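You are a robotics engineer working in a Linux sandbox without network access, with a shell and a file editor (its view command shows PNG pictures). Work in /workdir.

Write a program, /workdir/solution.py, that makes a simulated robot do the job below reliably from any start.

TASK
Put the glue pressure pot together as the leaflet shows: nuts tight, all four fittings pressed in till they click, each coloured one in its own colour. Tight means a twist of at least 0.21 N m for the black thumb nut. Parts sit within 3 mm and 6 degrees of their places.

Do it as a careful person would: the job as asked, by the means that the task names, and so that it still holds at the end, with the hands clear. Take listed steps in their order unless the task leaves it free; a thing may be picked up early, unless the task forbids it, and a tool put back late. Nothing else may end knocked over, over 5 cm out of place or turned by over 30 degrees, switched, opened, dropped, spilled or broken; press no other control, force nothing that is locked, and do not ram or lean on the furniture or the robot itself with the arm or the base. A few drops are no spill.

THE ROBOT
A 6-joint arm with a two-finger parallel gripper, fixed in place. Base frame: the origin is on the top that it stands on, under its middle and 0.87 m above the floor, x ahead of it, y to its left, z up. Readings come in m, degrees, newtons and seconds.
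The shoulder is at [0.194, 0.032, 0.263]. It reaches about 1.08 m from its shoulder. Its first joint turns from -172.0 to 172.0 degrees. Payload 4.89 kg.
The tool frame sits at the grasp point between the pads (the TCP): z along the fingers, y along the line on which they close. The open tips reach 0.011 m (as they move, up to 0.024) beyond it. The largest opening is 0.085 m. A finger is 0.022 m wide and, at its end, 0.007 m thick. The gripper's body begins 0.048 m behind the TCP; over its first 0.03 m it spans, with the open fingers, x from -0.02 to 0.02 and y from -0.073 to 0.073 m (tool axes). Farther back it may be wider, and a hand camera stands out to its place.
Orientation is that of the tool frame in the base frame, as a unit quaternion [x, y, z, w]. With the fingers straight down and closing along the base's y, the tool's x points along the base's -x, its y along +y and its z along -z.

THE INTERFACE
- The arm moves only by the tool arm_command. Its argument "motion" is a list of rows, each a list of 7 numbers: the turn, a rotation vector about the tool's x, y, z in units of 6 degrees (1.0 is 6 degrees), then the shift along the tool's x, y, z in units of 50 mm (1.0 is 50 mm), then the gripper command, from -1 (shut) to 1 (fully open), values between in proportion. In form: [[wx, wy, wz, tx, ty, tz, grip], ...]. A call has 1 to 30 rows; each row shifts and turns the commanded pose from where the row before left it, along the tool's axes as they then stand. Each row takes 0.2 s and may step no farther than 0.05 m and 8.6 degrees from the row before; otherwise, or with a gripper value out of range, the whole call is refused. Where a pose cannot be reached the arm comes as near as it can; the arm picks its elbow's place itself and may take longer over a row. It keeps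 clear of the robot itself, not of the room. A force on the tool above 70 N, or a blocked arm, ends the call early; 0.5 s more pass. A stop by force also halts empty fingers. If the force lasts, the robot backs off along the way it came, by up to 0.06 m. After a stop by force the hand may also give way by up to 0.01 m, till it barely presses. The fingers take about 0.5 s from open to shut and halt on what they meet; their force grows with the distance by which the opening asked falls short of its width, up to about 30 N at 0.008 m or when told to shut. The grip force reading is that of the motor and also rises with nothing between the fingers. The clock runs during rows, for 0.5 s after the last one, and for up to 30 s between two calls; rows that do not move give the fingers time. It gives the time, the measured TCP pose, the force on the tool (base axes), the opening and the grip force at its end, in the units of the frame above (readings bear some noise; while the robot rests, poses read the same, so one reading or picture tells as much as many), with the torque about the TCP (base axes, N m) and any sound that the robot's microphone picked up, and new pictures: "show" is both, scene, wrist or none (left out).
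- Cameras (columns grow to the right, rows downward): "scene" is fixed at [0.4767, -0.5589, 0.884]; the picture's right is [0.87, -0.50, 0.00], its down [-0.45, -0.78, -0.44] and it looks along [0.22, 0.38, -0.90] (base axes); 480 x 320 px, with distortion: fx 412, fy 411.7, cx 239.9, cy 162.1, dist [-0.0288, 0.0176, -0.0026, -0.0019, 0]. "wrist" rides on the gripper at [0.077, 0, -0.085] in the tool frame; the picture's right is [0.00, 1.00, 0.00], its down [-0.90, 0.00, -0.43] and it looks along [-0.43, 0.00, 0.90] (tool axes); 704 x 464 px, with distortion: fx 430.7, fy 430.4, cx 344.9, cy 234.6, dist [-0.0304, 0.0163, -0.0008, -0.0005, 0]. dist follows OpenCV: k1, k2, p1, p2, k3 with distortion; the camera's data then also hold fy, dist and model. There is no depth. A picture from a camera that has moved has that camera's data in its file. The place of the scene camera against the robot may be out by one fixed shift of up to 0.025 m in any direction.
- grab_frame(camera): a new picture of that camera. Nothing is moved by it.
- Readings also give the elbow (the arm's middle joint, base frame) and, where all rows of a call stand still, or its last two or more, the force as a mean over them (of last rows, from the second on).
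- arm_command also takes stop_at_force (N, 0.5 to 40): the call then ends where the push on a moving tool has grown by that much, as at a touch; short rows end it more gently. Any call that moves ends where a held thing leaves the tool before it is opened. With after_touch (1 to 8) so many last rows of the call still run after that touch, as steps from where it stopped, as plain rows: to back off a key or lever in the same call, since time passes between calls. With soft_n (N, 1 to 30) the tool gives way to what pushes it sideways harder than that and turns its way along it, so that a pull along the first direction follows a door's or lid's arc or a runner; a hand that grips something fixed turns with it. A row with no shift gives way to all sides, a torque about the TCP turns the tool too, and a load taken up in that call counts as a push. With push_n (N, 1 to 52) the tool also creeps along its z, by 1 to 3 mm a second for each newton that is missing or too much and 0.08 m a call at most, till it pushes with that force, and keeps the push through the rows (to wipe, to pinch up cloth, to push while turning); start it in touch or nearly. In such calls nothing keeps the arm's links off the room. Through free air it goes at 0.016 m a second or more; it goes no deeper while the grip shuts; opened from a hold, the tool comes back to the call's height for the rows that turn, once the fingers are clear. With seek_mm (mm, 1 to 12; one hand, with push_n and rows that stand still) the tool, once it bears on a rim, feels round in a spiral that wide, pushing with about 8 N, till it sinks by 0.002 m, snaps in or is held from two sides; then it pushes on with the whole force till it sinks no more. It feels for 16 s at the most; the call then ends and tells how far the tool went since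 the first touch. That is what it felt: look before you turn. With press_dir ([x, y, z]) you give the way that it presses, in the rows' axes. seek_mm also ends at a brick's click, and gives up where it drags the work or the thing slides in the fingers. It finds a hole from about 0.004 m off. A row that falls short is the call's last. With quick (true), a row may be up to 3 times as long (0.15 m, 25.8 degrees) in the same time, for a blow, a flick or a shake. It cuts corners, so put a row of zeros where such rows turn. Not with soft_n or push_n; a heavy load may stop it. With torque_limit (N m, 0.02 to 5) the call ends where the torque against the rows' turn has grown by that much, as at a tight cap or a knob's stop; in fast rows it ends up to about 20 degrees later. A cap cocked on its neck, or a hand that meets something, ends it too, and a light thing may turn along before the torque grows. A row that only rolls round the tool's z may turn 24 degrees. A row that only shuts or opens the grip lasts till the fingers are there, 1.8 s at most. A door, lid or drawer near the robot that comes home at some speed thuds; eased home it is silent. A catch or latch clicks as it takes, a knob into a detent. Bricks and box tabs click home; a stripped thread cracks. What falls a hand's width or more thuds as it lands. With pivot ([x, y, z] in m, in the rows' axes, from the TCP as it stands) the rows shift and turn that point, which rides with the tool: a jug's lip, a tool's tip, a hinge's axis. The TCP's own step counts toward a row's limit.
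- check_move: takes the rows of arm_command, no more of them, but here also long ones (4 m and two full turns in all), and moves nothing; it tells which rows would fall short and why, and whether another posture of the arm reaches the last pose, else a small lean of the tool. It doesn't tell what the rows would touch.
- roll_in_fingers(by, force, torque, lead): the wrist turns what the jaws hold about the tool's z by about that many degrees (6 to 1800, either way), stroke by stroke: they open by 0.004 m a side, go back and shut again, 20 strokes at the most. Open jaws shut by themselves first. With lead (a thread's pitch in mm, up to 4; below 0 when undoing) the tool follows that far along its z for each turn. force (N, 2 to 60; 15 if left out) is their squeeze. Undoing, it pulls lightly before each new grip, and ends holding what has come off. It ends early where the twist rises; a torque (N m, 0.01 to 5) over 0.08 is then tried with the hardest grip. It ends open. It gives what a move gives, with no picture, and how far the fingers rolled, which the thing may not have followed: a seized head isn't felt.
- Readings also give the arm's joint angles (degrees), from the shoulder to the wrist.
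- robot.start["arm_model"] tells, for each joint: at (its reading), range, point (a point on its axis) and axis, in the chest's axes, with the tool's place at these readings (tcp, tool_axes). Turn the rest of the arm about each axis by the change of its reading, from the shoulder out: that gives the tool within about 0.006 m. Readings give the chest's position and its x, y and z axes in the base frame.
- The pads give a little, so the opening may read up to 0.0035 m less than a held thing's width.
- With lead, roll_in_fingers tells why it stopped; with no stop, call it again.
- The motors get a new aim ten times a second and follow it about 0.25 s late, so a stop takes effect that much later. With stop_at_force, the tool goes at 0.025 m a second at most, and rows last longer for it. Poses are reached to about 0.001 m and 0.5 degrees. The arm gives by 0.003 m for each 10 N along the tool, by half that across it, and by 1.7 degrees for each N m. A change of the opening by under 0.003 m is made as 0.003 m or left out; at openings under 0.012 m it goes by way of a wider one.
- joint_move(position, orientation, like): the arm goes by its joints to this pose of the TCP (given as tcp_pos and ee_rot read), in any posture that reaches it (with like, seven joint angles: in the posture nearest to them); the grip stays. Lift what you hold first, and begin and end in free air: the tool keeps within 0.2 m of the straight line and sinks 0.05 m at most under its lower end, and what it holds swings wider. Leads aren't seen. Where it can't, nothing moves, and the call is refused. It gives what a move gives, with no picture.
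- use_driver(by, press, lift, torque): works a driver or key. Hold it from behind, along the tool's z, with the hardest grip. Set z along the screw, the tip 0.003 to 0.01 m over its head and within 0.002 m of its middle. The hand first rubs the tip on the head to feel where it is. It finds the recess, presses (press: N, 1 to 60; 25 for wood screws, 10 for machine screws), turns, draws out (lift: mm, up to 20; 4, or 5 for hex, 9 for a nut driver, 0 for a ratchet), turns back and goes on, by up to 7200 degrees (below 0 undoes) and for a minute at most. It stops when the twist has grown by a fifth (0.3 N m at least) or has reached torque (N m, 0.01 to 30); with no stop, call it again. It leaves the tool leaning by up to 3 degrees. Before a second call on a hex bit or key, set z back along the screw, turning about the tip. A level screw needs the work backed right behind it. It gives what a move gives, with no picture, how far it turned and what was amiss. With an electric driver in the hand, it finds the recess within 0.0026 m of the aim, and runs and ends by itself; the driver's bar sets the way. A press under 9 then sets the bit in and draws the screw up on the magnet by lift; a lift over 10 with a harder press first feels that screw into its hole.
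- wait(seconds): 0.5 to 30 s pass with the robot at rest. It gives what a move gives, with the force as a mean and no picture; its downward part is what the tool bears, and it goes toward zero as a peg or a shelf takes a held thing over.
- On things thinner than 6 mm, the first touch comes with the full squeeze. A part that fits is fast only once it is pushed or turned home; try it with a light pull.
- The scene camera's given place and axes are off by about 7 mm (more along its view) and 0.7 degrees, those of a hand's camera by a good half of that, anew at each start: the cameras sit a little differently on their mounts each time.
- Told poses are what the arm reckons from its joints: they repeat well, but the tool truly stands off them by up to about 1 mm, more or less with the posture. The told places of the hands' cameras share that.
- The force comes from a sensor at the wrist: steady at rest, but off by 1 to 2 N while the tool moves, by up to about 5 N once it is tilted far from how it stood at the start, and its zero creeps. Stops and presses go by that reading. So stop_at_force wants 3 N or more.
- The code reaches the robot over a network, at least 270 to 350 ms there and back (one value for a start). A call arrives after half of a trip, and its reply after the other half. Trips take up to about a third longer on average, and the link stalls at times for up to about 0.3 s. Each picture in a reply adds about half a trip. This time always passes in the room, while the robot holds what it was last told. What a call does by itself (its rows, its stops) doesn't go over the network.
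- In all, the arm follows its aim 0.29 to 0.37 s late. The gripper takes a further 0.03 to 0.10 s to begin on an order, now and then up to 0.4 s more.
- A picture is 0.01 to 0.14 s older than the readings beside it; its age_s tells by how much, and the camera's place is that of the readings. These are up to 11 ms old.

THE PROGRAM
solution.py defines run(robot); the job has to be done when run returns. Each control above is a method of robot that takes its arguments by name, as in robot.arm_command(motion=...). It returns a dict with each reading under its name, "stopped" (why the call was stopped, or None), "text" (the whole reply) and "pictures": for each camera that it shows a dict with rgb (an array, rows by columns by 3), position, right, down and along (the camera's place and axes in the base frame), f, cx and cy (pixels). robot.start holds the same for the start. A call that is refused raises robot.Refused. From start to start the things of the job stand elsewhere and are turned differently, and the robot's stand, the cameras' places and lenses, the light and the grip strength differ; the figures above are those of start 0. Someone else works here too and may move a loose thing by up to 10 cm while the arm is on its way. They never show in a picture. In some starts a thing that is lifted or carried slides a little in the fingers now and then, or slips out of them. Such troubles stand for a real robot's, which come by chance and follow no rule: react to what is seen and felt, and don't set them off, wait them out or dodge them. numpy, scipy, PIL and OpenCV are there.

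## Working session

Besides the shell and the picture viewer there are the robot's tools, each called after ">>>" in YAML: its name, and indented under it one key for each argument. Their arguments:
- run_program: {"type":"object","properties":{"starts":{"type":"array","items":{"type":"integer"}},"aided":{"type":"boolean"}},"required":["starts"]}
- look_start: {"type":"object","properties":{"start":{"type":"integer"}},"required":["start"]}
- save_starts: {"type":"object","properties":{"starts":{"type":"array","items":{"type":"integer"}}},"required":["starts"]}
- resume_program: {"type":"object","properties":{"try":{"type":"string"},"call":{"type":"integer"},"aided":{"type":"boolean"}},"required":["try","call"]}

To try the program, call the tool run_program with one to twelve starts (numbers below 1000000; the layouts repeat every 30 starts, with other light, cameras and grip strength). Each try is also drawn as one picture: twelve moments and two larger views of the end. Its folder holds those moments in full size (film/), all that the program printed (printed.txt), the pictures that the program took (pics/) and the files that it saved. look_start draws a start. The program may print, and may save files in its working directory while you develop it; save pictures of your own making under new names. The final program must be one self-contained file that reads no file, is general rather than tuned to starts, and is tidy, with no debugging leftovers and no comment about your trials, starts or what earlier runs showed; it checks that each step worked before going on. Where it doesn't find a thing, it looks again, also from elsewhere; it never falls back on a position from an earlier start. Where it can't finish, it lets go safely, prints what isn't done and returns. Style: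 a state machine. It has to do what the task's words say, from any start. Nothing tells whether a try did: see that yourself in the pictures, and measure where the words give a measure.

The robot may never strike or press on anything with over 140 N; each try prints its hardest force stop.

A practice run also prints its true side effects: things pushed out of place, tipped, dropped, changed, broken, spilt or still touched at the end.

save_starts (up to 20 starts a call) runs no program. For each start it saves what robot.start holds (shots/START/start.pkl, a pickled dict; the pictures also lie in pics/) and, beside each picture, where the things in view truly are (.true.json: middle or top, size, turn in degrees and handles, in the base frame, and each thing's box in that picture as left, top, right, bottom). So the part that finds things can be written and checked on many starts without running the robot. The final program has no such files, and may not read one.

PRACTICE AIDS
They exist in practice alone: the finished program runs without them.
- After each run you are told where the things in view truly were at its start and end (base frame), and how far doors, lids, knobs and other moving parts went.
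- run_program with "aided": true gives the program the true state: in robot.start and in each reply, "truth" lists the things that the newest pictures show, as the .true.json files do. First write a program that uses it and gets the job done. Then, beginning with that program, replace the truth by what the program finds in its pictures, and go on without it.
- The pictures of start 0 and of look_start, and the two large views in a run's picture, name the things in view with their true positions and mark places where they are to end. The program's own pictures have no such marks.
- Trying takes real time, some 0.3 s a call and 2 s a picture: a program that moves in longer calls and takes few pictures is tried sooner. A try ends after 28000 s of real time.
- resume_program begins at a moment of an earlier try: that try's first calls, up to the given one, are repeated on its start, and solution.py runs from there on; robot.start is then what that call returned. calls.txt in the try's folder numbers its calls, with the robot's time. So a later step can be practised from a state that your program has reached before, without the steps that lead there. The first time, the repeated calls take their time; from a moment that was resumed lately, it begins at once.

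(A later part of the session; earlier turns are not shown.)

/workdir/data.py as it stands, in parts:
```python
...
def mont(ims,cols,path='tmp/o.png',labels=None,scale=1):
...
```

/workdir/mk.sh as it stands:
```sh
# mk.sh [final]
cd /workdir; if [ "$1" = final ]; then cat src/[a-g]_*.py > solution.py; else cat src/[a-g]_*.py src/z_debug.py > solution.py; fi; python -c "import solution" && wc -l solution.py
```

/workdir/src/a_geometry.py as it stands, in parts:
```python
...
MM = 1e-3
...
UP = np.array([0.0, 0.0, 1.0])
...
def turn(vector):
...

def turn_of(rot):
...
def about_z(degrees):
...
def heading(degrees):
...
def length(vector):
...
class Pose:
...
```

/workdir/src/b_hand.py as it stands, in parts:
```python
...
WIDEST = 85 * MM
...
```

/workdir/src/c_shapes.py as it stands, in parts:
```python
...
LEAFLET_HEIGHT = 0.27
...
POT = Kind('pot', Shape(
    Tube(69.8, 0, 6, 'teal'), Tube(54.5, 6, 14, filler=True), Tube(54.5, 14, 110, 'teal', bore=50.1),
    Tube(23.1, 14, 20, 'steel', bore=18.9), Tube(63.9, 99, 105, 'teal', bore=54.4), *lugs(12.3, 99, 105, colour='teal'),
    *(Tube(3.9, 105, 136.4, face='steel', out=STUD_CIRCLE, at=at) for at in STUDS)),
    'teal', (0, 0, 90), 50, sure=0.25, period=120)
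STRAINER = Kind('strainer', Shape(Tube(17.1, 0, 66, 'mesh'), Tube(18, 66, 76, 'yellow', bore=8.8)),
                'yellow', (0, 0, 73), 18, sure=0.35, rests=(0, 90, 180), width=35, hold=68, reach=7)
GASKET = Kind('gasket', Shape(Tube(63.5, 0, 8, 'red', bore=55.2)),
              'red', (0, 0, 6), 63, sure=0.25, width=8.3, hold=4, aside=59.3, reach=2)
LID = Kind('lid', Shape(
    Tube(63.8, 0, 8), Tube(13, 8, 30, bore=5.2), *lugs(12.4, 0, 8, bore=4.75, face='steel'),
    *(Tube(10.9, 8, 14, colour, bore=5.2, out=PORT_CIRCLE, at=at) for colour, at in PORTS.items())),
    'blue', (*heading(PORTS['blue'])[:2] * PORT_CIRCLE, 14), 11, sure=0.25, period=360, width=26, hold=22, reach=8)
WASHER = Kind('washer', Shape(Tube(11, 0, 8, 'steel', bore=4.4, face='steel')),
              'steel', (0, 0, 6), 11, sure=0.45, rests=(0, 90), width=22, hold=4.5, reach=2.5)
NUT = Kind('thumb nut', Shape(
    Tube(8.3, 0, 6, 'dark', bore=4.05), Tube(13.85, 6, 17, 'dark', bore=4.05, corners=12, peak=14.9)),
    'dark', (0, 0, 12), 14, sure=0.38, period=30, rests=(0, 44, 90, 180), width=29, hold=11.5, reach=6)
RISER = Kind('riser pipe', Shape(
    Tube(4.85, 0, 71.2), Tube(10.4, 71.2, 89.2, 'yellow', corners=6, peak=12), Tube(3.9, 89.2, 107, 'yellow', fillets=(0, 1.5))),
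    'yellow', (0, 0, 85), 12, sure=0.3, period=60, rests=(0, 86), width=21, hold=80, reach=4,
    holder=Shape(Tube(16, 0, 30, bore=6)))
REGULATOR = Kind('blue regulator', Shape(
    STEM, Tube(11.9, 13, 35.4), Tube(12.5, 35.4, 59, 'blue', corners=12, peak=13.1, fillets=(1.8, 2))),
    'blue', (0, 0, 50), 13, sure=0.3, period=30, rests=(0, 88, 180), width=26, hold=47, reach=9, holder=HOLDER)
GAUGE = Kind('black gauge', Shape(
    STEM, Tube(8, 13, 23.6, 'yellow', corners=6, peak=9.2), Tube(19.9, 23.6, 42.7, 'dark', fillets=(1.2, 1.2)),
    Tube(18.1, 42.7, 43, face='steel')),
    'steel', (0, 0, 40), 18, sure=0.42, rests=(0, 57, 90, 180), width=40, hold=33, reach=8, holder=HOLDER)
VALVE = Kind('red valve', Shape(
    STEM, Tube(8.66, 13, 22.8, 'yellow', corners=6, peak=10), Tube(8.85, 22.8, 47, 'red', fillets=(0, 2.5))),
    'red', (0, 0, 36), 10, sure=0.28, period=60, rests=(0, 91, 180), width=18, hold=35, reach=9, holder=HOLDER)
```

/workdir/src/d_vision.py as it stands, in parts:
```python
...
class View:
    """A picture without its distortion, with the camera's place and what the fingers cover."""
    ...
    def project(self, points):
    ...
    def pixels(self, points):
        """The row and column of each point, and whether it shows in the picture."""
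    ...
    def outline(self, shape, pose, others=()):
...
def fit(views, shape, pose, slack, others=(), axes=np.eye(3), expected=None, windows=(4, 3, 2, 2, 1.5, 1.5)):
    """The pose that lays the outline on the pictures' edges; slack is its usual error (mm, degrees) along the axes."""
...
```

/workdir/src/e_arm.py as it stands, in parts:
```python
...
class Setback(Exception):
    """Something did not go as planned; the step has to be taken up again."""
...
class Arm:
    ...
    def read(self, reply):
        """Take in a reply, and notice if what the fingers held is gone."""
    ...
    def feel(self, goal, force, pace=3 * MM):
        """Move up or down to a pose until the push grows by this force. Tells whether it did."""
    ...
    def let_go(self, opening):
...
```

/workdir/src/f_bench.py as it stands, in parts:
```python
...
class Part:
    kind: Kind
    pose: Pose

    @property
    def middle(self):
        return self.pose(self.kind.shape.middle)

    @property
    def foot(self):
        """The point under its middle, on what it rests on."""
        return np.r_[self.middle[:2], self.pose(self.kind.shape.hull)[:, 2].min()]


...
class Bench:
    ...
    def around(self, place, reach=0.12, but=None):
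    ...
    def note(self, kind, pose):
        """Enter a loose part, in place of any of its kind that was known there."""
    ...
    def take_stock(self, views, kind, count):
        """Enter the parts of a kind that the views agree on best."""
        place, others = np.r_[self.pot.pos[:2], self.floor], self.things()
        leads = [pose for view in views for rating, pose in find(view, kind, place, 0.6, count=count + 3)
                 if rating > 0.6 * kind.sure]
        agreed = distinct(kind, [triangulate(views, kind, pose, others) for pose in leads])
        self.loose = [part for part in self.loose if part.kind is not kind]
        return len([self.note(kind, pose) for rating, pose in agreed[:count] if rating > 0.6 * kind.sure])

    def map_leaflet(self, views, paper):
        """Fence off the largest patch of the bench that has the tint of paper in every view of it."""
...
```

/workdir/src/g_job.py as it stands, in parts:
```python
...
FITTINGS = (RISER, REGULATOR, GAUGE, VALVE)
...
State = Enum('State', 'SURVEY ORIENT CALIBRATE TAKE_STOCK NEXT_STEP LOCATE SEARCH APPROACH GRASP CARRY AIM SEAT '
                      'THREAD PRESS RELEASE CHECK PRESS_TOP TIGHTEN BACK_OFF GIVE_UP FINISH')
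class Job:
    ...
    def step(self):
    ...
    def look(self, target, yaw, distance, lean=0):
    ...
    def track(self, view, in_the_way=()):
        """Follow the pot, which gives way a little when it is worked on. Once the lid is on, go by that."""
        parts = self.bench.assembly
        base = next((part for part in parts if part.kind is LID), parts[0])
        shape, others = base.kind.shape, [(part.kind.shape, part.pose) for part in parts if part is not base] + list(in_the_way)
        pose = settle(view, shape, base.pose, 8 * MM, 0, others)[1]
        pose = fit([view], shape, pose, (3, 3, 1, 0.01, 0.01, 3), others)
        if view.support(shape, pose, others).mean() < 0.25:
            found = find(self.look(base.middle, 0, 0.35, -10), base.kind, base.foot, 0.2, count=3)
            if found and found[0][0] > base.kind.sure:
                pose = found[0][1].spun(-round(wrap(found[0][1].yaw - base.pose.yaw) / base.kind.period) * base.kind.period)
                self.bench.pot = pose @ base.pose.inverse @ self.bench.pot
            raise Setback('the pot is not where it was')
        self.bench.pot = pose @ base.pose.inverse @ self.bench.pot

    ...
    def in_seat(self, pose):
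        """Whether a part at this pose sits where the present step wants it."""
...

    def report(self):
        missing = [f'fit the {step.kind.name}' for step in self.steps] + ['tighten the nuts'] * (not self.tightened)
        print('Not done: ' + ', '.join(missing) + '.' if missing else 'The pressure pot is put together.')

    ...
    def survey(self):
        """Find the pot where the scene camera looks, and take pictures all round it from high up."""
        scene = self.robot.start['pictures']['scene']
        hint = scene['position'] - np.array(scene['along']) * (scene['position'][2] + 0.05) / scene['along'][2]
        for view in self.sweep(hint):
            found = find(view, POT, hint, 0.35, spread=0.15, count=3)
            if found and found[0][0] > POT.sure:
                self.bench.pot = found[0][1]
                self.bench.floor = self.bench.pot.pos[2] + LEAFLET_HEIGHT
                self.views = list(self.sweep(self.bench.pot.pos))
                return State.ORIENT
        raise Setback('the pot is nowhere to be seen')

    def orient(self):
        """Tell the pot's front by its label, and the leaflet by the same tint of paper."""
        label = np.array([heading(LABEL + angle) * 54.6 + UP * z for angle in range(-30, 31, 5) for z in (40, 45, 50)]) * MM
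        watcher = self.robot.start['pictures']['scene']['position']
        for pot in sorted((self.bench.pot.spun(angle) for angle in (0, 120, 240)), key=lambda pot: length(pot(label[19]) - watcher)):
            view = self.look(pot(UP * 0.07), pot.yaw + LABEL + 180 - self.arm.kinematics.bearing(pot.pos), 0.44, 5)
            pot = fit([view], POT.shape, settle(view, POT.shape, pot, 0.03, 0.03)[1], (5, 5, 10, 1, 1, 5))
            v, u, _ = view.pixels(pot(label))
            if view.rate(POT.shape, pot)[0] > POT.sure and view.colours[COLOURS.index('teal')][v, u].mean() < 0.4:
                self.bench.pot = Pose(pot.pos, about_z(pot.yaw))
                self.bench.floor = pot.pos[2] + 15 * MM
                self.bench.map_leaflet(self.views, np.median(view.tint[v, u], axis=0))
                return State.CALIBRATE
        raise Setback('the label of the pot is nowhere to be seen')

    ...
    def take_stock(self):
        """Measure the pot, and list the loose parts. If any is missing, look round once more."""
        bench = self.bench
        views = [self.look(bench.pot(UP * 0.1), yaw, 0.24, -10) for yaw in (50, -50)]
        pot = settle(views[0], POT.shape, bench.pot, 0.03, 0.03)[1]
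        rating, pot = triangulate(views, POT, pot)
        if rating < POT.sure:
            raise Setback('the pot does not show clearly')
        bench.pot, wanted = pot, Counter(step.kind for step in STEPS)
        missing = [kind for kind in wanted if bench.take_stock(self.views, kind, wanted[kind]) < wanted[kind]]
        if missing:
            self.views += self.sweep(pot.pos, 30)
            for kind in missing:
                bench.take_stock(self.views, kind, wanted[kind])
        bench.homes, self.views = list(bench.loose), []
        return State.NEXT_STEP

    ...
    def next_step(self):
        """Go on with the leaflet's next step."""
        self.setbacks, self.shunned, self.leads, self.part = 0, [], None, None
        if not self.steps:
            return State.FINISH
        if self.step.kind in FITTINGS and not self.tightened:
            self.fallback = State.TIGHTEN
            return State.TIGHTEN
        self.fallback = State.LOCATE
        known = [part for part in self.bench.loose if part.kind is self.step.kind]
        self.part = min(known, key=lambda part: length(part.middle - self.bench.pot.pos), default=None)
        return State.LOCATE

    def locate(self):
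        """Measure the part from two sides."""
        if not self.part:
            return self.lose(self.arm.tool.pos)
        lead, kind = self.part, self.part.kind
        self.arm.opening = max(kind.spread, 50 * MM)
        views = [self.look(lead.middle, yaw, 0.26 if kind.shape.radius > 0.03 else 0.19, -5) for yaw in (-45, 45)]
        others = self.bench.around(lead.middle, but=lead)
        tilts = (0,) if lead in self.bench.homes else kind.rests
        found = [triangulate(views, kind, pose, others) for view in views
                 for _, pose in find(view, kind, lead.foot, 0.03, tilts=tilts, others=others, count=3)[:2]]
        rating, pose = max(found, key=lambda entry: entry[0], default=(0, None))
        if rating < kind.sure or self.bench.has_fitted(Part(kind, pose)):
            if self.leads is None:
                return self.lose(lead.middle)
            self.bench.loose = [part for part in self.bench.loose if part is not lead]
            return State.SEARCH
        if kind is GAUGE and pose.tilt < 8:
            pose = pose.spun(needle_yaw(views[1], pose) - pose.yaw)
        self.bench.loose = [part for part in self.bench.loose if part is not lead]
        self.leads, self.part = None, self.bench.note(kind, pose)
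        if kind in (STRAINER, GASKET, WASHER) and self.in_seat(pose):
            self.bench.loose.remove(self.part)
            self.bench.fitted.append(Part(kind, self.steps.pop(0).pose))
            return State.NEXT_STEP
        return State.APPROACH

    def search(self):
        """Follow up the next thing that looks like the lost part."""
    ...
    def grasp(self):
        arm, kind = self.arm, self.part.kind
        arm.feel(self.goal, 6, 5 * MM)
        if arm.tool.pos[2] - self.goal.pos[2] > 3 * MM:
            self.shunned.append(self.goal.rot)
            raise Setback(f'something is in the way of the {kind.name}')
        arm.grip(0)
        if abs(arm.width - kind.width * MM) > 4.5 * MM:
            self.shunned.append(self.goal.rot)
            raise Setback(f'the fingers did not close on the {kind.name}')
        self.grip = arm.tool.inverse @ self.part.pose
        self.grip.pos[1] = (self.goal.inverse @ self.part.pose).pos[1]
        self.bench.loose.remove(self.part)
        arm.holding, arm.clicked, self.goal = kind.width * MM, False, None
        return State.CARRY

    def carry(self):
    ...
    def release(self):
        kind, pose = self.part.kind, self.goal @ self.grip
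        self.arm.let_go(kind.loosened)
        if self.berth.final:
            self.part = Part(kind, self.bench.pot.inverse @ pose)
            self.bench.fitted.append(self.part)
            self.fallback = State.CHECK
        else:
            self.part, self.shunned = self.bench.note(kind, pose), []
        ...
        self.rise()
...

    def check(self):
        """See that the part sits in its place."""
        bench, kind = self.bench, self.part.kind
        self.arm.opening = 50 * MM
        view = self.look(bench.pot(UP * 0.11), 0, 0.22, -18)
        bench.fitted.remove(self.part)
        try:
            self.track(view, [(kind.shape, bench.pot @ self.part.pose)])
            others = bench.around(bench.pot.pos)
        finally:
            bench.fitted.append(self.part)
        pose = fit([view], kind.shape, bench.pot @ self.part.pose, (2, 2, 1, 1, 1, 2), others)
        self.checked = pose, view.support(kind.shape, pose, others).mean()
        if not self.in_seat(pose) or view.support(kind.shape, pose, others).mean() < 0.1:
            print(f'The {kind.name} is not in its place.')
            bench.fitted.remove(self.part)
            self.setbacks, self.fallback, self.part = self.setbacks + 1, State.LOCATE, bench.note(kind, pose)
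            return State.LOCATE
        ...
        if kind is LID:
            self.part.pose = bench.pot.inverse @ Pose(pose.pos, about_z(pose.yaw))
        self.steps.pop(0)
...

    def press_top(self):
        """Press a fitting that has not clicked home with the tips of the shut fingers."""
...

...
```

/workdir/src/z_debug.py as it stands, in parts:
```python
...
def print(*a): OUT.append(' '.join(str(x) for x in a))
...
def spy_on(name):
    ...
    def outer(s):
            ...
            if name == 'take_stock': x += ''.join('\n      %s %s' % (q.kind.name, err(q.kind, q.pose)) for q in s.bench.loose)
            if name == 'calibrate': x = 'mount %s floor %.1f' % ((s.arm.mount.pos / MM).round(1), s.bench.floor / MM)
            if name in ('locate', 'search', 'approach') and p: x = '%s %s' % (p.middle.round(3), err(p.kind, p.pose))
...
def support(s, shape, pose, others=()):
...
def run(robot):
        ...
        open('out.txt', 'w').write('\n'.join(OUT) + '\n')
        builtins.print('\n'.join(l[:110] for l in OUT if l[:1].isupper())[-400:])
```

>>> run_program:
  starts: [0,1]
  aided: true

```text
start 0: the program ran to its end; ended at 1074 s after 174 calls; force stops 0; side effects: none; picture: runs/016_start0/film.png
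truly, at the start (base frame, m): pressure pot middle [0.73, -0.227, -0.061], turned -21.0 degrees; glue strainer middle [0.854, -0.348, -0.084], turned -45.0 degrees; lid gasket middle [0.982, -0.411, -0.118], turned -45.0 degrees; pressure pot lid middle [0.544, 0.029, -0.107], turned -45.0 degrees; thick washer middle [0.584, -0.12, -0.118], turned -45.0 degrees; thick washer middle [0.628, -0.076, -0.118], turned -45.0 degrees; thick washer middle [0.672, -0.032, -0.118], turned -45.0 degrees; black thumb nut middle [0.405, -0.033, -0.113], turned -45.0 degrees; black thumb nut middle [0.453, -0.081, -0.113], turned -45.0 degrees; black thumb nut middle [0.501, -0.129, -0.113], turned -45.0 degrees; blue air regulator middle [0.798, -0.411, -0.089], turned -45.0 degrees; black pressure gauge middle [0.858, -0.471, -0.097], turned -45.0 degrees; red safety valve middle [0.918, -0.532, -0.095], turned -45.0 degrees; brass riser pipe middle [0.914, -0.288, -0.068], turned -45.0 degrees
truly, at the end (base frame, m): pressure pot middle [0.731, -0.227, -0.061], turned -22.0 degrees; lid gasket middle [0.728, -0.236, -0.021], turned -109.0 degrees; pressure pot lid middle [0.732, -0.223, -0.002], turned -22.0 degrees; thick washer middle [0.774, -0.295, -0.005], turned -53.0 degrees; black thumb nut middle [0.774, -0.295, 0.007], turned 17.0 degrees; black thumb nut middle [0.652, -0.246, 0.007], turned 19.0 degrees; black thumb nut middle [0.756, -0.165, 0.007], turned 4.0 degrees; blue air regulator middle [0.798, -0.411, -0.089], turned -45.0 degrees; black pressure gauge middle [0.858, -0.471, -0.097], turned -45.0 degrees; red safety valve middle [0.918, -0.532, -0.095], turned -45.0 degrees; brass riser pipe middle [0.914, -0.288, -0.068], turned -45.0 degrees
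pot is not where it was
TIGHTEN: the pot is not where it was
TIGHTEN: the pot is not where it was
TIGHTEN: a pose is out of reach
TIGHTEN: a pose is out of reach
TIGHTEN: a pose is out of reach
TIGHTEN: a pose is out of reach
TIGHTEN: a pose is out of reach
TIGHTEN: a pose is out of reach
Not done: fit the riser pipe, fit the blue regulator, fit the black gauge, fit the red valve, tighten the nuts

start 1: the program ran to its end; ended at 634 s after 160 calls; force stops 4, the hardest at 86 N; side effects: none; picture: runs/016_start1/film.png
truly, at the start (base frame, m): pressure pot middle [0.73, -0.197, -0.061], turned -30.0 degrees; glue strainer middle [0.854, -0.348, -0.084], turned -45.0 degrees; lid gasket middle [0.981, -0.412, -0.118], turned -45.0 degrees; pressure pot lid middle [0.55, 0.028, -0.107], turned -43.0 degrees; thick washer middle [0.595, -0.119, -0.118], turned -43.0 degrees; thick washer middle [0.637, -0.074, -0.118], turned -43.0 degrees; thick washer middle [0.679, -0.028, -0.118], turned -43.0 degrees; black thumb nut middle [0.413, -0.038, -0.113], turned -43.0 degrees; black thumb nut middle [0.463, -0.085, -0.113], turned -43.0 degrees; black thumb nut middle [0.512, -0.131, -0.113], turned -43.0 degrees; blue air regulator middle [0.798, -0.412, -0.089], turned -45.0 degrees; black pressure gauge middle [0.858, -0.472, -0.097], turned -45.0 degrees; red safety valve middle [0.918, -0.532, -0.095], turned -45.0 degrees; brass riser pipe middle [0.914, -0.288, -0.068], turned -45.0 degrees; lid board middle [0.543, -0.03, -0.126], turned -43.0 degrees
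truly, at the end (base frame, m): pressure pot middle [0.775, -0.255, -0.061], turned -16.0 degrees; lid gasket middle [0.773, -0.265, -0.021], turned -101.0 degrees; pressure pot lid middle [0.776, -0.253, -0.002], turned -16.0 degrees; thick washer middle [0.794, -0.192, -0.005], turned 16.0 degrees; black thumb nut middle [0.699, -0.282, 0.014], turned 164.0 degrees; black thumb nut middle [0.794, -0.191, 0.014], turned 165.0 degrees; blue air regulator middle [0.798, -0.412, -0.089], turned -45.0 degrees; black pressure gauge middle [0.858, -0.472, -0.097], turned -45.0 degrees; red safety valve middle [0.918, -0.532, -0.095], turned -45.0 degrees; brass riser pipe middle [0.914, -0.288, -0.068], turned -45.0 degrees; fittings board middle [0.918, -0.412, -0.111], turned -45.0 degrees; lid board middle [0.543, -0.03, -0.126], turned -43.0 degrees; pressure pot leaflet middle [0.959, 0.006, 0.003], turned -46.0 degrees
 it was going
CARRY: the arm did not get where it was going
CARRY: the arm did not get where it was going
CARRY: the arm did not get where it was going
CARRY: the part slipped out of the fingers
SEARCH: the arm did not get where it was going
APPROACH: there is no way to take the thumb nut
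Not done: fit the thumb nut, fit the riser pipe, fit the blue regulator, fit the black gauge, fit the red valv
```

```bash
cd /workdir; cut -c1-210 runs/016_start0/out.txt | head -120
```

```text
survey    strainer #8 t42 c7.7  err [-13.3  -9.2  -9. ] tilt 0/0 yaw -0 leaflet 0
orient    strainer #9 t47 c0.4  err [-1.2  1.1 -6.9] tilt 0/0 yaw -0 leaflet 322
calibrate strainer #15 t104 c34.0 s0.79 s0.80 s0.81 s0.77 s0.77 mount [-0.7 -2.3 -4.9] floor -122.5
take_stock strainer #17 t120 c11.2  err [-0.3 -0.3 -1.5] tilt 0/0 yaw -1 leaflet 322
      strainer err [ 0.3 -1.3 -1.4] tilt 0/0 yaw 45
      gasket err [-1.6 -2.2 -0.5] tilt 0/0 yaw 45
      lid err [ 1.1 -0.5 -0.2] tilt 0/0 yaw -1
      washer err [-0.2 -1.9 -0. ] tilt 0/0 yaw 45
      washer err [ 2.1 -1.9  0.7] tilt 0/0 yaw 45
      washer err [ 0.4 -0.8 -1.4] tilt 0/0 yaw 45
      thumb nut err [-0.3 -1.8  6.8] tilt 0/0 yaw -1
      thumb nut err [ 1.3 -1.2  2.7] tilt 0/0 yaw -1
      thumb nut err [-1.5  0.6 -1.2] tilt 0/0 yaw -1
      riser pipe err [-2.5 -0.1  1.1] tilt 0/0 yaw -0
      blue regulator err [-0.5 -0.7 -1.8] tilt 0/0 yaw 1
      black gauge err [-139.2  236.3   11.7] tilt 0/0 yaw 45
      red valve err [-2.  -2.4 -1.7] tilt 0/0 yaw 2
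locate    strainer #19 t141 c0.5 r0.78 r0.78 [ 0.854 -0.348 -0.084] err [ 0.4  0.  -0. ] tilt 0/0 yaw 45
approach  strainer #20 t145 c0.2 s0.71 [ 0.854 -0.348 -0.084] err [ 0.5  0.2 -0.1] tilt 0/0 yaw 45 stage 0 yaw -22 lean 0
grasp     strainer #22 t149 c0.0  w 33.1 grip 30
carry     strainer #23 t154 c0.1  
aim       strainer #24 t156 c0.8 h0.77 s0.57 h0.73 s0.57 held err [ 0.4 -0.5  0.2] tilt 1/0 yaw 45 | pot err [ 0.3  0.1 -1. ] tilt 0/0 yaw -1 | yaw -30 lean 0
seat      strainer #25 t159 c0.0  at [0.5 0.6 0.2] F [0.2, -0.2, 1.3]
release   strainer #27 t162 c0.0  
check     strainer #28 t166 c0.2 s0.64 s0.81 s0.81 support 0.81 miss [0.4 0.6 0.2] err [-0.1 -0.6 -0.6] tilt 0/0 yaw 45
locate    gasket   #30 t175 c0.5 r0.86 r0.86 [ 0.982 -0.412 -0.118] err [-0.3 -0.9 -0.5] tilt 0/0 yaw 45
approach  gasket   #31 t181 c1.6 s0.67 [ 0.981 -0.411 -0.119] err [-0.9 -0.3 -0.7] tilt 0/0 yaw 45 stage 0 yaw -7 lean 24
grasp     gasket   #33 t185 c0.0  w 6.7 grip 30
carry     gasket   #34 t190 c0.1  
aim       gasket   #35 t196 c6.8 h0.77 s0.56 h0.78 s0.42 held err [ 0.3  0.2 -0.2] tilt 0/1 yaw 42 | pot err [ 0.4  0.  -1.8] tilt 0/0 yaw -1 | yaw -74 lean 24
seat      gasket   #36 t201 c0.0  at [-0.2  0.6  4.4] F [-0.3, 0.7, 0.7]
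release   gasket   #38 t204 c0.0  
check     gasket   #39 t209 c0.2 s0.72 s0.88 s0.88 support 0.88 miss [ 0.2 -0.2  0.4] err [ 0.3 -0.2 -0.1] tilt 0/0 yaw 41
locate    lid      #41 t219 c2.1 r0.84 r0.84 [ 0.536  0.019 -0.108] err [ 0.8 -1.3 -0.9] tilt 0/0 yaw -1
approach  lid      #42 t225 c0.2 s0.77 [ 0.536  0.02  -0.108] err [ 1.  -0.7 -0.7] tilt 0/0 yaw -1 stage 0 yaw 7 lean 0
grasp     lid      #44 t229 c0.0  w 25.6 grip 30
carry     lid      #45 t234 c0.1  
aim       lid      #46 t237 c1.3 h0.79 s0.66 h0.79 s0.56 held err [ 1.1 -0.2 -0.8] tilt 0/0 yaw -1 | pot err [ 0.4  1.1 -0.8] tilt 0/0 yaw 0 | yaw 32 lean 0
       the tool went since the first touch: [-0.001, -0.0001, -0.02 stopped in row 3: it sank and bears again, or is held from two sides;  [-0.8, -0.2, -2.1]
seat      lid      #49 t246 c0.0  at [-0.5 -0.  -0.3] F [0.1, -0.3, -2.1]
release   lid      #51 t250 c0.0  
check     lid      #52 t254 c0.2 s0.55 s0.84 s0.84 support 0.84 miss [-0.4 -0.  -0.1] err [ 0.6 -0.7 -0.2] tilt 0/0 yaw -1
locate    washer   #54 t263 c0.4 r0.83 r0.83 [ 0.584 -0.12  -0.118] err [ 0.3 -0.3 -0.3] tilt 0/0 yaw 45
approach  washer   #55 t268 c0.9 s0.57 [ 0.584 -0.12  -0.118] err [ 0.3 -0.1 -0.3] tilt 0/0 yaw 45 stage 0 yaw -8 lean 0
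grasp     washer   #57 t272 c0.0  w 21.6 grip 30
carry     washer   #58 t276 c0.1  
aim       washer   #59 t279 c0.7 h0.65 s0.79 h0.65 s0.78 held err [-0.  -0.2  0.1] tilt 0/0 yaw 45 | pot err [-0.7  1.3 -1.1] tilt 0/0 yaw -1 | yaw -14 lean 0
seat      washer   #60 t282 c0.0  at [-0.1 -0.5 -0.5] F [0.4, -0.3, 0.3]
release   washer   #62 t285 c0.0  
check     washer   #63 t289 c0.2 s0.84 s0.78 s0.78 support 0.78 miss [ 0.2 -0.7 -0.1] err [ 1.1 -1.  -0.2] tilt 0/0 yaw 45
locate    washer   #65 t298 c0.4 r0.77 r0.77 [ 0.628 -0.077 -0.119] err [ 0.2 -0.5 -0.6] tilt 0/0 yaw 45
approach  washer   #66 t303 c0.9 s0.67 [ 0.628 -0.076 -0.119] err [ 0.2 -0.3 -0.5] tilt 0/0 yaw 45 stage 0 yaw -7 lean 0
grasp     washer   #68 t307 c0.0  w 21.6 grip 30
carry     washer   #69 t311 c0.1  
aim       washer   #70 t313 c0.7 h0.71 s0.82 h0.71 s0.79 held err [ 1.   0.1 -1. ] tilt 1/0 yaw 45 | pot err [ 0.2 -0.2 -1. ] tilt 0/0 yaw -0 | yaw -15 lean 0
seat      washer   #71 t317 c0.0  at [ 0.3 -0.6 -0.6] F [0.3, -0.2, 0.6]
release   washer   #73 t320 c0.0  
check     washer   #74 t323 c0.2 s0.83 s0.63 s0.63 support 0.63 miss [-0.3 -0.6  0.1] err [-0.1  1.5 -0. ] tilt 0/0 yaw 45
locate    washer   #76 t333 c0.4 r0.75 r0.75 [ 0.672 -0.033 -0.118] err [-0.1 -0.7 -0.1] tilt 0/0 yaw 45
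approach  washer   #77 t339 c1.2 s0.60 [ 0.672 -0.033 -0.118] err [ 0.1 -0.5 -0.1] tilt 0/0 yaw 45 stage 0 yaw -7 lean 0
grasp     washer   #79 t342 c0.0  w 21.6 grip 30
carry     washer   #80 t348 c0.1  
aim       washer   #81 t350 c0.7 h0.66 s0.82 h0.61 s0.82 held err [ 1.  -0.4 -1.1] tilt 0/0 yaw 44 | pot err [ 1.   1.6 -0.8] tilt 0/0 yaw -1 | yaw -14 lean 0
seat      washer   #82 t353 c0.0  at [-0.2 -0.7 -0.5] F [0.3, 0.5, 0.7]
release   washer   #84 t356 c0.0  
check     washer   #85 t360 c0.2 s0.81 s0.63 s0.63 support 0.63 miss [-0.4 -0.6 -0. ] err [-0.7 -0.9 -0.3] tilt 0/0 yaw 45
locate    nut      #87 t370 c0.5 r0.72 r0.72 [ 0.501 -0.129 -0.113] err [ 0.5 -0.4 -0.4] tilt 0/0 yaw -1
approach  nut      #88 t374 c0.2 s0.64 [ 0.501 -0.129 -0.113] err [ 0.2 -0.3 -0.5] tilt 0/0 yaw -1 stage 0 yaw -1 lean 0
grasp     nut      #90 t378 c0.0  w 30.0 grip 30
carry     nut      #91 t383 c0.1  
aim       nut      #92 t386 c2.1 h0.67 s0.71 h0.63 s0.71 held err [ 0.2  0.2 -0.2] tilt 0/2 yaw -2 | pot err [-1.2  1.2 -1. ] tilt 0/0 yaw -1 | yaw 84 lean 0
seat      nut      #93 t389 c0.0  at [-0.2 -0.2 -0.1] F [0.4, 0.1, 0.5]
       None [-1.1, 1.2, 4.6]
thread    nut      #95 t398 c0.0  at [ 0.2 -0.6 -0.8] F [-0.1, 0.3, -0.7]
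release   nut      #97 t401 c0.0  
check     nut      #98 t408 c0.2 s0.82 s0.71 s0.71 support 0.71 miss [ 0.9 -1.1 -0.1] err [ 1.  -0.9  0.7] tilt 0/0 yaw -1
locate    nut      #100 t418 c0.5 r0.71 r0.72 [ 0.453 -0.081 -0.114] err [ 0.3 -0.3 -0.5] tilt 0/0 yaw -1
approach  nut      #101 t423 c0.2 s0.01 
APPROACH: the thumb nut is not where it was
back_off  nut      #102 t424 c0.0  
locate    nut      #104 t434 c0.8 r0.03 
search    nut      #105 t439 c3.3  [ 0.495 -0.141 -0.117] err [ 0.1 -2.1 -4. ] tilt 0/0 yaw -2
locate    nut      #107 t452 c1.3 r0.73 r0.73 [ 0.495 -0.139 -0.113] err [ 0.3  0.2 -0.5] tilt 0/0 yaw -1
approach  nut      #108 t457 c0.2 s0.66 [ 0.495 -0.139 -0.114] err [ 0.   0.4 -0.5] tilt 0/0 yaw -1 stage 0 yaw -0 lean 0
grasp     nut      #110 t460 c0.0  w 30.0 grip 30
carry     nut      #111 t465 c0.1  
aim       nut      #112 t468 c2.0 h0.67 s0.82 h0.67 s0.83 held err [ 0.3  0.  -0.6] tilt 0/2 yaw -1 | pot err [ 0.5  0.2 -1.1] tilt 0/0 yaw -0 | yaw 54 lean 0
seat      nut      #113 t471 c0.0  at [ 0.1 -0.1  0.2] F [0.1, 0.3, 0.8]
       None [-1.6, 1.3, 5.2]
thread    nut      #115 t480 c0.0  at [ 0.1  0.2 -0.8] F [-0.4, 0.6, -0.1]
release   nut      #117 t483 c0.0  
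check     nut      #119 t491 c0.2 s0.82 s0.61 s0.61 support 0.61 miss [ 0.   0.2 -0. ] err [0.2 0.5 0.8] tilt 1/0 yaw -1
locate    nut      #121 t502 c0.5 r0.69 r0.69 [ 0.405 -0.033 -0.115] err [ 0.5 -0.3 -1.6] tilt 0/0 yaw -1
approach  nut      #122 t507 c0.3 s0.70 [ 0.406 -0.033 -0.115] err [ 0.6 -0.2 -1.5] tilt 0/0 yaw -1 stage 0 yaw -1 lean 0
grasp     nut      #124 t510 c0.0  w 30.0 grip 29
carry     nut      #125 t517 c0.1  
aim       nut      #126 t520 c2.1 h0.70 s0.82 h0.70 s0.84 held err [-0.2 -0.4 -0.2] tilt 0/0 yaw -1 | pot err [ 1.5  1.9 -0.8] tilt 1/0 yaw 0 | yaw 54 lean 0
seat      nut      #127 t523 c0.0  at [ 0.5 -0.4 -0. ] F [0.0, -0.1, 1.2]
       None [-1.5, 0.8, 4.2]
thread    nut      #129 t532 c0.0  at [-0.6 -0.7 -0.9] F [-0.4, 0.4, -0.7]
release   nut      #131 t535 c0.0  
check     nut      #133 t544 c0.3 s0.83 s0.75 s0.75 support 0.75 miss [-0.3 -1.6 -0.4] err [-1.  -0.3  0.2] tilt 3/0 yaw -1
      roll 900.0 None [0.0, -0.04, 0.0] [-0.3, -0.1, -0.3]
      roll 900.0 None [-0.04, 0.02, -0.02] [0.2, 0.2, 0.0]
      roll 106.0 the twist at the wrist rose to the torque asked for [-0.03, -0.03, -0.02] [-0.2, 0.1, -0.3]
      roll 900.0 None [-0.01, 0.02, -0.01] [0.2, 0.1, 0.2]
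      roll 900.0 None [0.0, 0.06, -0.02] [0.3, -0.1, 0.1]
      roll 106.0 the twist at the wrist rose to the torque asked for [0.0, 0.02, -0.01] [0.2, 0.0, 0.1]
      roll 900.0 None [0.03, 0.09, -0.01] [0.5, -0.2, 0.1]
      roll 900.0 None [0.0, 0.0, -0.01] [-0.1, -0.1, 0.0]
      roll 106.0 the twist at the wrist rose to the torque asked for [-0.05, 0.03, -0.02] [0.0, 0.3, 0.3]
tighten   pipe     #153 t1010 c2.2 s0.76 s0.67 s0.26 s0.18 
TIGHTEN: the pot is not where it was
back_off  pipe     #154 t1012 c0.0  
tighten   pipe     #156 t1020 c1.4 s0.11 
TIGHTEN: the pot is not where it was
back_off  pipe     #157 t1023 c0.0  
tighten   pipe     #159 t1031 c1.5 s0.11 
TIGHTEN: the pot is not where it was
back_off  pipe     #160 t1034 c0.0  
```

```bash
cd /workdir && cut -c1-210 runs/016_start1/out.txt | grep -vE "^(release|grasp|carry)" | sed -n '1,18p;50,120p'
```

```text
survey    strainer #8 t42 c7.7  err [-18.   -2.   -1.4] tilt 0/0 yaw -1 leaflet 0
orient    strainer #9 t47 c0.4  err [-5.6  0.2 -3.7] tilt 0/0 yaw -1 leaflet 363
calibrate strainer #15 t105 c35.1 s0.79 s0.80 s0.78 s0.79 s0.79 mount [-5.   0.5  1.3] floor -122.4
take_stock strainer #17 t121 c12.0  err [-0.5  1.2 -1.5] tilt 0/0 yaw -0 leaflet 363
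      strainer err [ 0.   1.7 -1.1] tilt 0/0 yaw 45
      gasket err [ 1.1  1.2 -1.2] tilt 0/0 yaw 45
      lid err [-0.8  0.9  0.4] tilt 0/0 yaw 0
      washer err [-0.8  0.8  0.7] tilt 0/0 yaw 43
      washer err [-1.3  1.3 -0.1] tilt 0/0 yaw 43
      washer err [-1.3  1.9  0. ] tilt 0/0 yaw 43
      thumb nut err [-1.5 -0.5  5.3] tilt 0/0 yaw 0
      thumb nut err [-2.9  1.   8.5] tilt 0/0 yaw 1
      thumb nut err [-0.1  1.1 -1.1] tilt 0/0 yaw -2
      riser pipe err [-1.2  1.3  1.3] tilt 0/0 yaw -1
      blue regulator err [0.4 1.2 0.5] tilt 0/0 yaw 0
      black gauge err [ 0.2  1.3 -1.1] tilt 0/0 yaw 45
      red valve err [ 1.2  0.8 -1.5] tilt 0/0 yaw -1
locate    strainer #19 t143 c0.5 r0.68 r0.68 [ 0.854 -0.348 -0.084] err [-0.4  0.3  0. ] tilt 0/0 yaw 45
seat      washer   #85 t379 c0.0  at [ 0.1 -0.5 -0.2] F [0.6, 0.1, 0.3]
The washer is not in its place.
check     washer   #88 t386 c0.2 s0.83 s0.00 s0.00 support 0.00 miss [ 0. -0. -0.] err [-0.1  0.6  0. ] tilt 0/0 yaw 41
locate    washer   #90 t395 c0.9 r0.74 r0.74 r0.11 [ 0.753 -0.272 -0.005] err [-0.3 -0.2  0. ] tilt 0/0 yaw 48
locate    nut      #92 t406 c0.5 r0.72 r0.72 [ 0.512 -0.131 -0.114] err [-0.2  0.3 -0.7] tilt 0/0 yaw 0
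approach  nut      #93 t410 c0.2 s0.74 [ 0.512 -0.131 -0.114] err [-0.2 -0.  -0.7] tilt 0/0 yaw 0 stage 0 yaw 2 lean 0
aim       nut      #97 t422 c2.1 h0.65 s0.75 h0.66 s0.76 held err [-0.6  0.2 -0.7] tilt 0/1 yaw -0 | pot err [ 1.1  0.4 -1. ] tilt 0/0 yaw 0 | yaw 69 lean 0
seat      nut      #98 t425 c0.0  at [-0.7 -0.2  0.1] F [0.5, -0.3, 0.9]
       None [2.0, -0.2, 3.7]
thread    nut      #100 t434 c0.0  at [-0.5 -0.8 -0.6] F [0.6, -0.4, 0.0]
check     nut      #103 t444 c0.2 s0.81 s0.73 s0.73 support 0.73 miss [-0.5 -1.  -0. ] err [-0.9 -0.   0.6] tilt 0/0 yaw -0
locate    nut      #105 t454 c0.5 r0.72 r0.72 [ 0.462 -0.084 -0.114] err [-1.   0.7 -1.4] tilt 0/0 yaw 1
approach  nut      #106 t459 c0.2 s0.72 [ 0.462 -0.085 -0.114] err [-0.6  0.5 -1.4] tilt 0/0 yaw 0 stage 0 yaw 3 lean 0
aim       nut      #110 t470 c2.2 h0.69 s0.84 h0.64 s0.85 held err [ 0.1 -0.2 -0.6] tilt 0/1 yaw 1 | pot err [ 0.8  1.  -0.9] tilt 1/0 yaw 0 | yaw 69 lean 1
seat      nut      #111 t474 c0.0  at [-0.6 -0.2 -0.2] F [0.5, 0.3, 0.9]
       None [-1.1, 0.9, 5.4]
thread    nut      #113 t483 c0.0  at [-0.4 -0.7 -0.9] F [0.0, 0.3, 0.1]
check     nut      #116 t493 c0.3 s0.83 s0.63 s0.63 support 0.63 miss [-0.3 -0.5 -0. ] err [-0.1  0.   0.6] tilt 1/0 yaw 1
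locate    nut      #118 t504 c0.5 r0.73 r0.73 [ 0.412 -0.038 -0.113] err [-0.7 -0.1 -0.2] tilt 0/0 yaw 0
approach  nut      #119 t508 c0.3 s0.75 [ 0.412 -0.038 -0.113] err [-1.3 -0.3 -0.2] tilt 0/0 yaw 0 stage 0 yaw 2 lean 0
aim       nut      #123 t521 c2.2 h0.64 s0.82 h0.67 s0.83 held err [-0.5 -0.3 -0.4] tilt 0/1 yaw -1 | pot err [ 0.4  0.4 -0.5] tilt 3/0 yaw 0 | yaw 68 lean 0
seat      nut      #124 t524 c0.0  at [-0.3  0.2 -0.1] F [-0.1, 0.1, 1.0]
       None [0.8, 0.9, 5.7]
thread    nut      #126 t534 c0.0  at [-0.6 -0.4 -1.2] F [0.3, -0.2, -0.1]
The thumb nut is not in its place.
check     nut      #129 t544 c0.3 s0.83 s0.12 support 0.12 miss [ 1.1 -0.3 -1.7] err [ 1.  -0.2 -0. ] tilt 6/0 yaw 1
locate    nut      #131 t554 c1.5 r0.75 r0.75 [ 0.752 -0.272  0.014] err [-0.9 -0.1  0.2] tilt 0/0 yaw 0
approach  nut      #132 t559 c0.1 s0.72 [ 0.752 -0.272  0.014] err [-1.   0.4  0.2] tilt 0/0 yaw 0 stage 0 yaw -22 lean 0
CARRY: the arm did not get where it was going
back_off  nut      #136 t570 c0.0  
BACK_OFF: the arm did not get where it was going
back_off  nut      #137 t571 c0.0  
aim       nut      #139 t577 c1.2 h0.50 s0.27 
AIM: the arm did not get where it was going
back_off  nut      #140 t579 c0.0  
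       stopped in row 10: the force on the tool passed its limit at 70 N (the [-6.4, 5.2, -6.9]
aim       nut      #142 t585 c1.3 h0.57 s0.27 
AIM: the arm did not get where it was going
back_off  nut      #143 t587 c0.0  
       stopped in row 6: the force on the tool passed its limit at 83 N (the  [-6.4, 7.4, -3.1]
CARRY: the arm did not get where it was going
back_off  nut      #145 t591 c0.0  
       stopped in row 6: the force on the tool passed its limit at 81 N (the  [-6.1, 7.1, -2.2]
CARRY: the arm did not get where it was going
back_off  nut      #147 t594 c0.0  
       stopped in row 6: the force on the tool passed its limit at 86 N (the  [-6.8, 5.1, -1.4]
CARRY: the arm did not get where it was going
back_off  nut      #149 t598 c0.0  
       stopped in row 6: the held thing left the tool; the commanded pose is  [-7.9, 3.7, 6.9]
CARRY: the part slipped out of the fingers
back_off  nut      #152 t604 c0.0  
search    nut      #153 t610 c0.1  
SEARCH: the arm did not get where it was going
back_off  nut      #154 t611 c0.0  
search    nut      #155 t614 c4.4  [ 0.698 -0.281  0.007] err [-1.3  0.6 -6.6] tilt 0/0 yaw 1
locate    nut      #157 t628 c1.2 r0.72 r0.72 [ 0.698 -0.282  0.014] err [-1.1  0.  -0. ] tilt 0/0 yaw 0
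approach  nut      #157 t628 c0.2  
APPROACH: there is no way to take the thumb nut
give_up   nut      #157 t628 c0.0  
Not done: fit the thumb nut, fit the riser pipe, fit the blue regulator, fit the black gauge, fit the red valve, tighten the nuts.
finish    nut      #159 t633 c0.0  
```

```bash
cd /workdir && cat > rv.py <<'E'
# helpers for new-style logs
import sys,glob,pickle,time,numpy as np,cv2,data
exec(compile(''.join(open(f).read() for f in sorted(glob.glob('src/[a-g]_*.py'))),'job','exec'),globals())
np.set_printoptions(suppress=True,linewidth=200)
NM={'pressure pot':POT,'glue strainer':STRAINER,'lid gasket':GASKET,'pressure pot lid':LID,'thick washer':WASHER,'black thumb nut':NUT,'blue air regulator':REGULATOR,'black pressure gauge':GAUGE,'red safety valve':VALVE,'brass riser pipe':RISER}
def load(run): return pickle.load(open(glob.glob('runs/'+run+'/log.pkl')[0],'rb'))
def toolof(r): return Pose(r['tcp_pos'],Rotation.from_quat(r['ee_rot']).as_matrix())
def mk(e,mount=Pose()):
    r=e['reply']; return View(data.pic(e),mount,toolof(r),r['gripper_width'])
def tpose(t):
    k=NM[t['name']]; p=np.array(t['centre'],float); p[2]-=k.shape.height/2
    return Pose(p+heading(t['yaw']-90)*{POT:.0095,LID:.012}.get(k,0),about_z(t['yaw']))
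def truths(e,kind): return [t for t in e['reply'].get('truth') or [] if NM.get(t['name']) is kind]
def mount_of(run,L):
    import os
    f='tmp/m_%s.pkl'%run
    if os.path.exists(f): return Pose(*pickle.load(open(f,'rb')))
    txt=open('runs/%s/out.txt'%run).read()
    import re
    m=re.search(r'MOUNT (.*)',txt)
    x=np.array(eval(m.group(1))); return Pose(x[:3],turn(x[3:]))
def gam(im,g=0.75): return (255*(im/255.)**g).astype('uint8')
def overlay(v,items,sc=2,half=None,others=()):
    im=cv2.resize(gam(v.rgb),None,fx=sc,fy=sc,interpolation=cv2.INTER_CUBIC)
    for sh,p in items:
        P,_=v.outline(sh,p,others); ok=v.pixels(P)[2]; uv=(v.project(P[ok])[0]+0.5)*sc-0.5
        for q in uv: cv2.circle(im,(int(round(q[0])),int(round(q[1]))),1,(0,255,0),-1)
    if half:
        c=((v.project(items[0][1](items[0][0].middle))[0]+0.5)*sc); h=int(half*sc)
        im=cv2.getRectSubPix(im,(2*h,2*h),(float(c[0]),float(c[1])))
    return im
if __name__=='__main__':
    # rv.py run cols scale idx...
    L=load(sys.argv[1]); ids=sys.argv[4:]
    ims=[]
    for i in ids:
        e=L[int(i.rstrip('s'))]; im=gam(data.pic(e,'scene' if i.endswith('s') else 'wrist')['rgb']); ims.append(cv2.resize(im,(704,464)))
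    data.mont(ims,int(sys.argv[2]),labels=['%s %s'%(i,L[int(i.rstrip('s'))]['tag']) for i in ids],scale=float(sys.argv[3]))
E
python - <<'E'
import pickle
L=pickle.load(open('/workdir/runs/016_start0/log.pkl','rb'))
print([(i,e['tag']) for i,e in enumerate(L[:20]) if e['reply']['pictures']])
E
python rv.py 016_start0 3 0.6 1 2 3 4 5 6 7 8 9
```

```text
[(0, ''), (1, 'survey'), (2, 'survey'), (3, 'survey'), (4, 'survey'), (5, 'survey'), (6, 'survey'), (7, 'survey'), (8, 'survey'), (9, 'orient'), (11, 'calibrate'), (12, 'calibrate'), (13, 'calibrate'), (14, 'calibrate'), (15, 'calibrate'), (16, 'take_stock'), (17, 'take_stock'), (18, 'locate'), (19, 'locate')]
```

View /workdir/tmp/o.png

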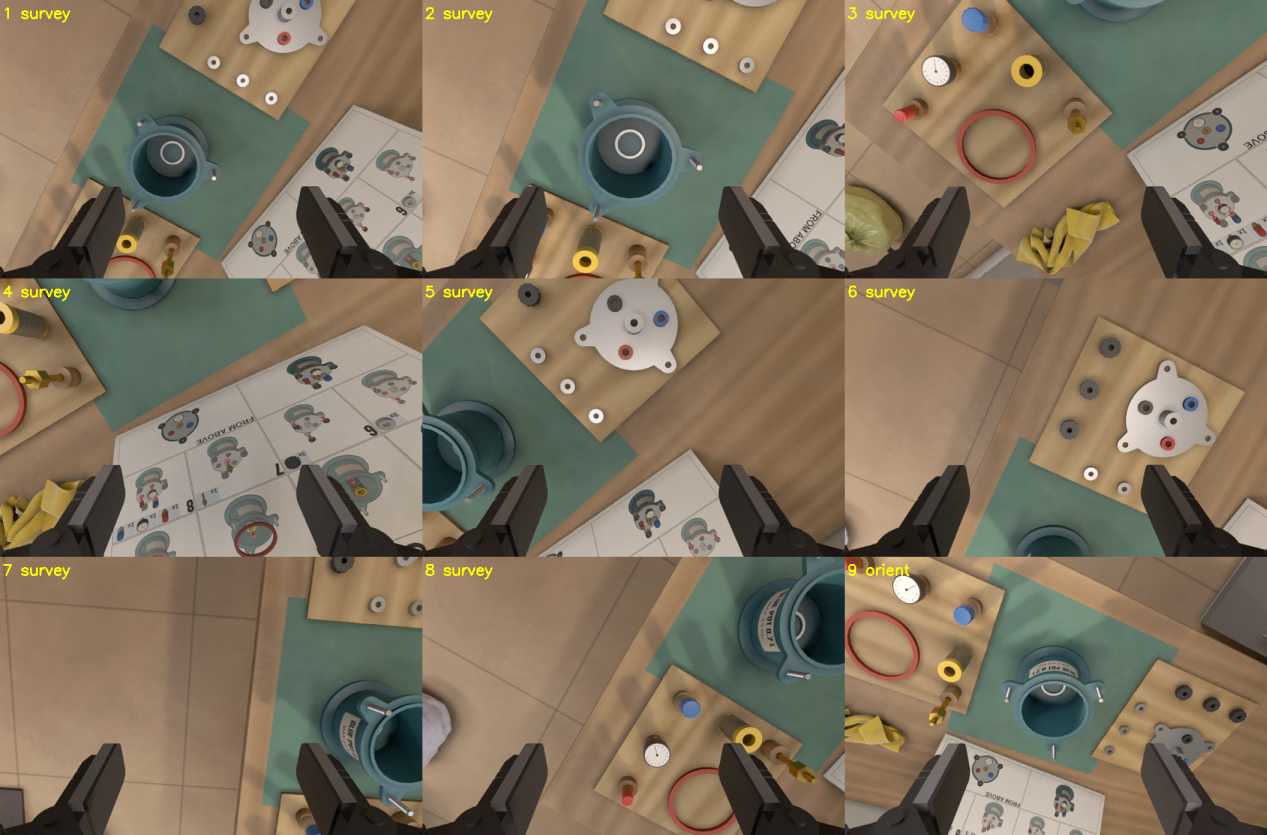

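```bash
cd /workdir && python - <<'E'
def sub(f,a,b,n=1):
    s=open(f).read(); assert s.count(a)>=1,(f,a); open(f,'w').write(s.replace(a,b) if n==0 else s.replace(a,b,n))
J='src/g_job.py'; B='src/f_bench.py'
sub('src/a_geometry.py','''    @property
    def axis(self):''','''    @property
    def level(self):
        return Pose(self.pos, about_z(self.yaw))

    @property
    def axis(self):''')
sub(J,"self.bench.pot = pose @ base.pose.inverse @ self.bench.pot","self.bench.pot = (pose @ base.pose.inverse @ self.bench.pot).level",0)
sub(J,"self.bench.pot = Pose(pot.pos, about_z(pot.yaw))","self.bench.pot = pot.level")
sub(J,"bench.pot.inverse @ Pose(pose.pos, about_z(pose.yaw))","bench.pot.inverse @ pose.level")
sub(J,"self.bench.pot.pos[2] + LEAFLET_HEIGHT","self.bench.pot.pos[2] + LEAFLET_HEIGHT + 0.02")
sub(J,'''                self.bench.map_leaflet(self.views''','''                self.views.append(view)
                self.bench.map_leaflet(self.views''')
sub(B,'''                 if rating > 0.6 * kind.sure]
        agreed''','''                 if rating > 0.6 * kind.sure and length((pose.pos - place)[:2]) > POT.shape.radius]
        agreed''')
sub(J,'''        if kind in (STRAINER, GASKET, WASHER) and self.in_seat(pose):
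            self.bench.loose.remove(self.part)
            self.bench.fitted.append(Part(kind, self.steps.pop(0).pose))
            return State.NEXT_STEP
        return State.APPROACH
''','''        if self.in_seat(pose):
            self.bench.loose.remove(self.part)
            self.enter(pose)
            return self.tick_off()
        return State.APPROACH
''')
sub(J,'''    def report(self):''','''    def enter(self, pose):
        """Count the part as one with the pot."""
        self.part, self.fallback = Part(self.step.kind, self.bench.pot.inverse @ pose.level), State.CHECK
        self.bench.fitted.append(self.part)

    def tick_off(self):
        if self.step.kind in FITTINGS and not self.arm.clicked:
            return State.PRESS_TOP
        self.steps.pop(0)
        return State.NEXT_STEP

    def report(self):''')
sub(J,'''            self.part = Part(kind, self.bench.pot.inverse @ pose)
            self.bench.fitted.append(self.part)
            self.fallback = State.CHECK
''','''            self.enter(pose)
''')
s=open(J).read()
a=s.index("    def check(self):"); b=s.index("    def press_top(self):")
s=s[:a]+'''    def check(self):
        """See that the part sits in its place."""
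        bench, kind = self.bench, self.part.kind
        self.arm.opening = WIDEST
        view = self.look(bench.pot((self.part.pose.pos + UP * 0.11) / 2), 0, 0.24, -18)
        self.track(view)
        bench.fitted.remove(self.part)
        others = bench.around(bench.pot.pos)
        pose = fit([view], kind.shape, bench.pot @ self.part.pose, (2, 2, 1, 1, 1, 2), others)
        self.checked = pose, view.support(kind.shape, pose, others).mean()
        if self.in_seat(pose) and view.support(kind.shape, pose, others).mean() > 0.25:
            self.enter(pose)
            return self.tick_off()
        self.fallback, self.part = State.LOCATE, bench.note(kind, pose)
        raise Setback(f'the {kind.name} does not seem to be in its place')

'''+s[b:]
s=s.replace('''        arm.holding, arm.clicked, self.goal = kind.width * MM, False, None
        return State.CARRY
''','''        arm.holding, arm.clicked = kind.width * MM, False
        if arm.feel(arm.tool + UP * 8 * MM, 15, 2 * MM):
            arm.let_go(kind.spread)
            self.bench.loose.append(self.part)
            raise Setback(f'the {kind.name} is stuck')
        self.goal = None
        return State.CARRY
''')
s=s.replace("self.setbacks, self.shunned, self.leads, self.part = 0, [], None, None","self.setbacks, self.shunned, self.leads, self.part, self.arm.clicked = 0, [], None, None, False")
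s=s.replace('''        bench.homes, self.views = list(bench.loose), []
''','''        for part in bench.loose:
            if not part.kind.holder:
                part.pose.pos[2] = bench.floor
        bench.homes, self.views = list(bench.loose), []
''')
open(J,'w').write(s)
sub('src/z_debug.py',"x = 'mount %s floor %.1f' % ((s.arm.mount.pos / MM).round(1), s.bench.floor / MM)","x = 'floor %.1f MOUNT %s' % (s.bench.floor / MM, np.r_[s.arm.mount.pos, turn_of(s.arm.mount.rot)].round(5).tolist())")
sub('src/z_debug.py',"        builtins.print('\\n'.join(l[:110] for l in OUT if l[:1].isupper())[-400:])","        builtins.print('\\n'.join(l[:70] for l in OUT if l[:1].isupper())[-250:])")
E
sh mk.sh
```

```text
1593 solution.py
```

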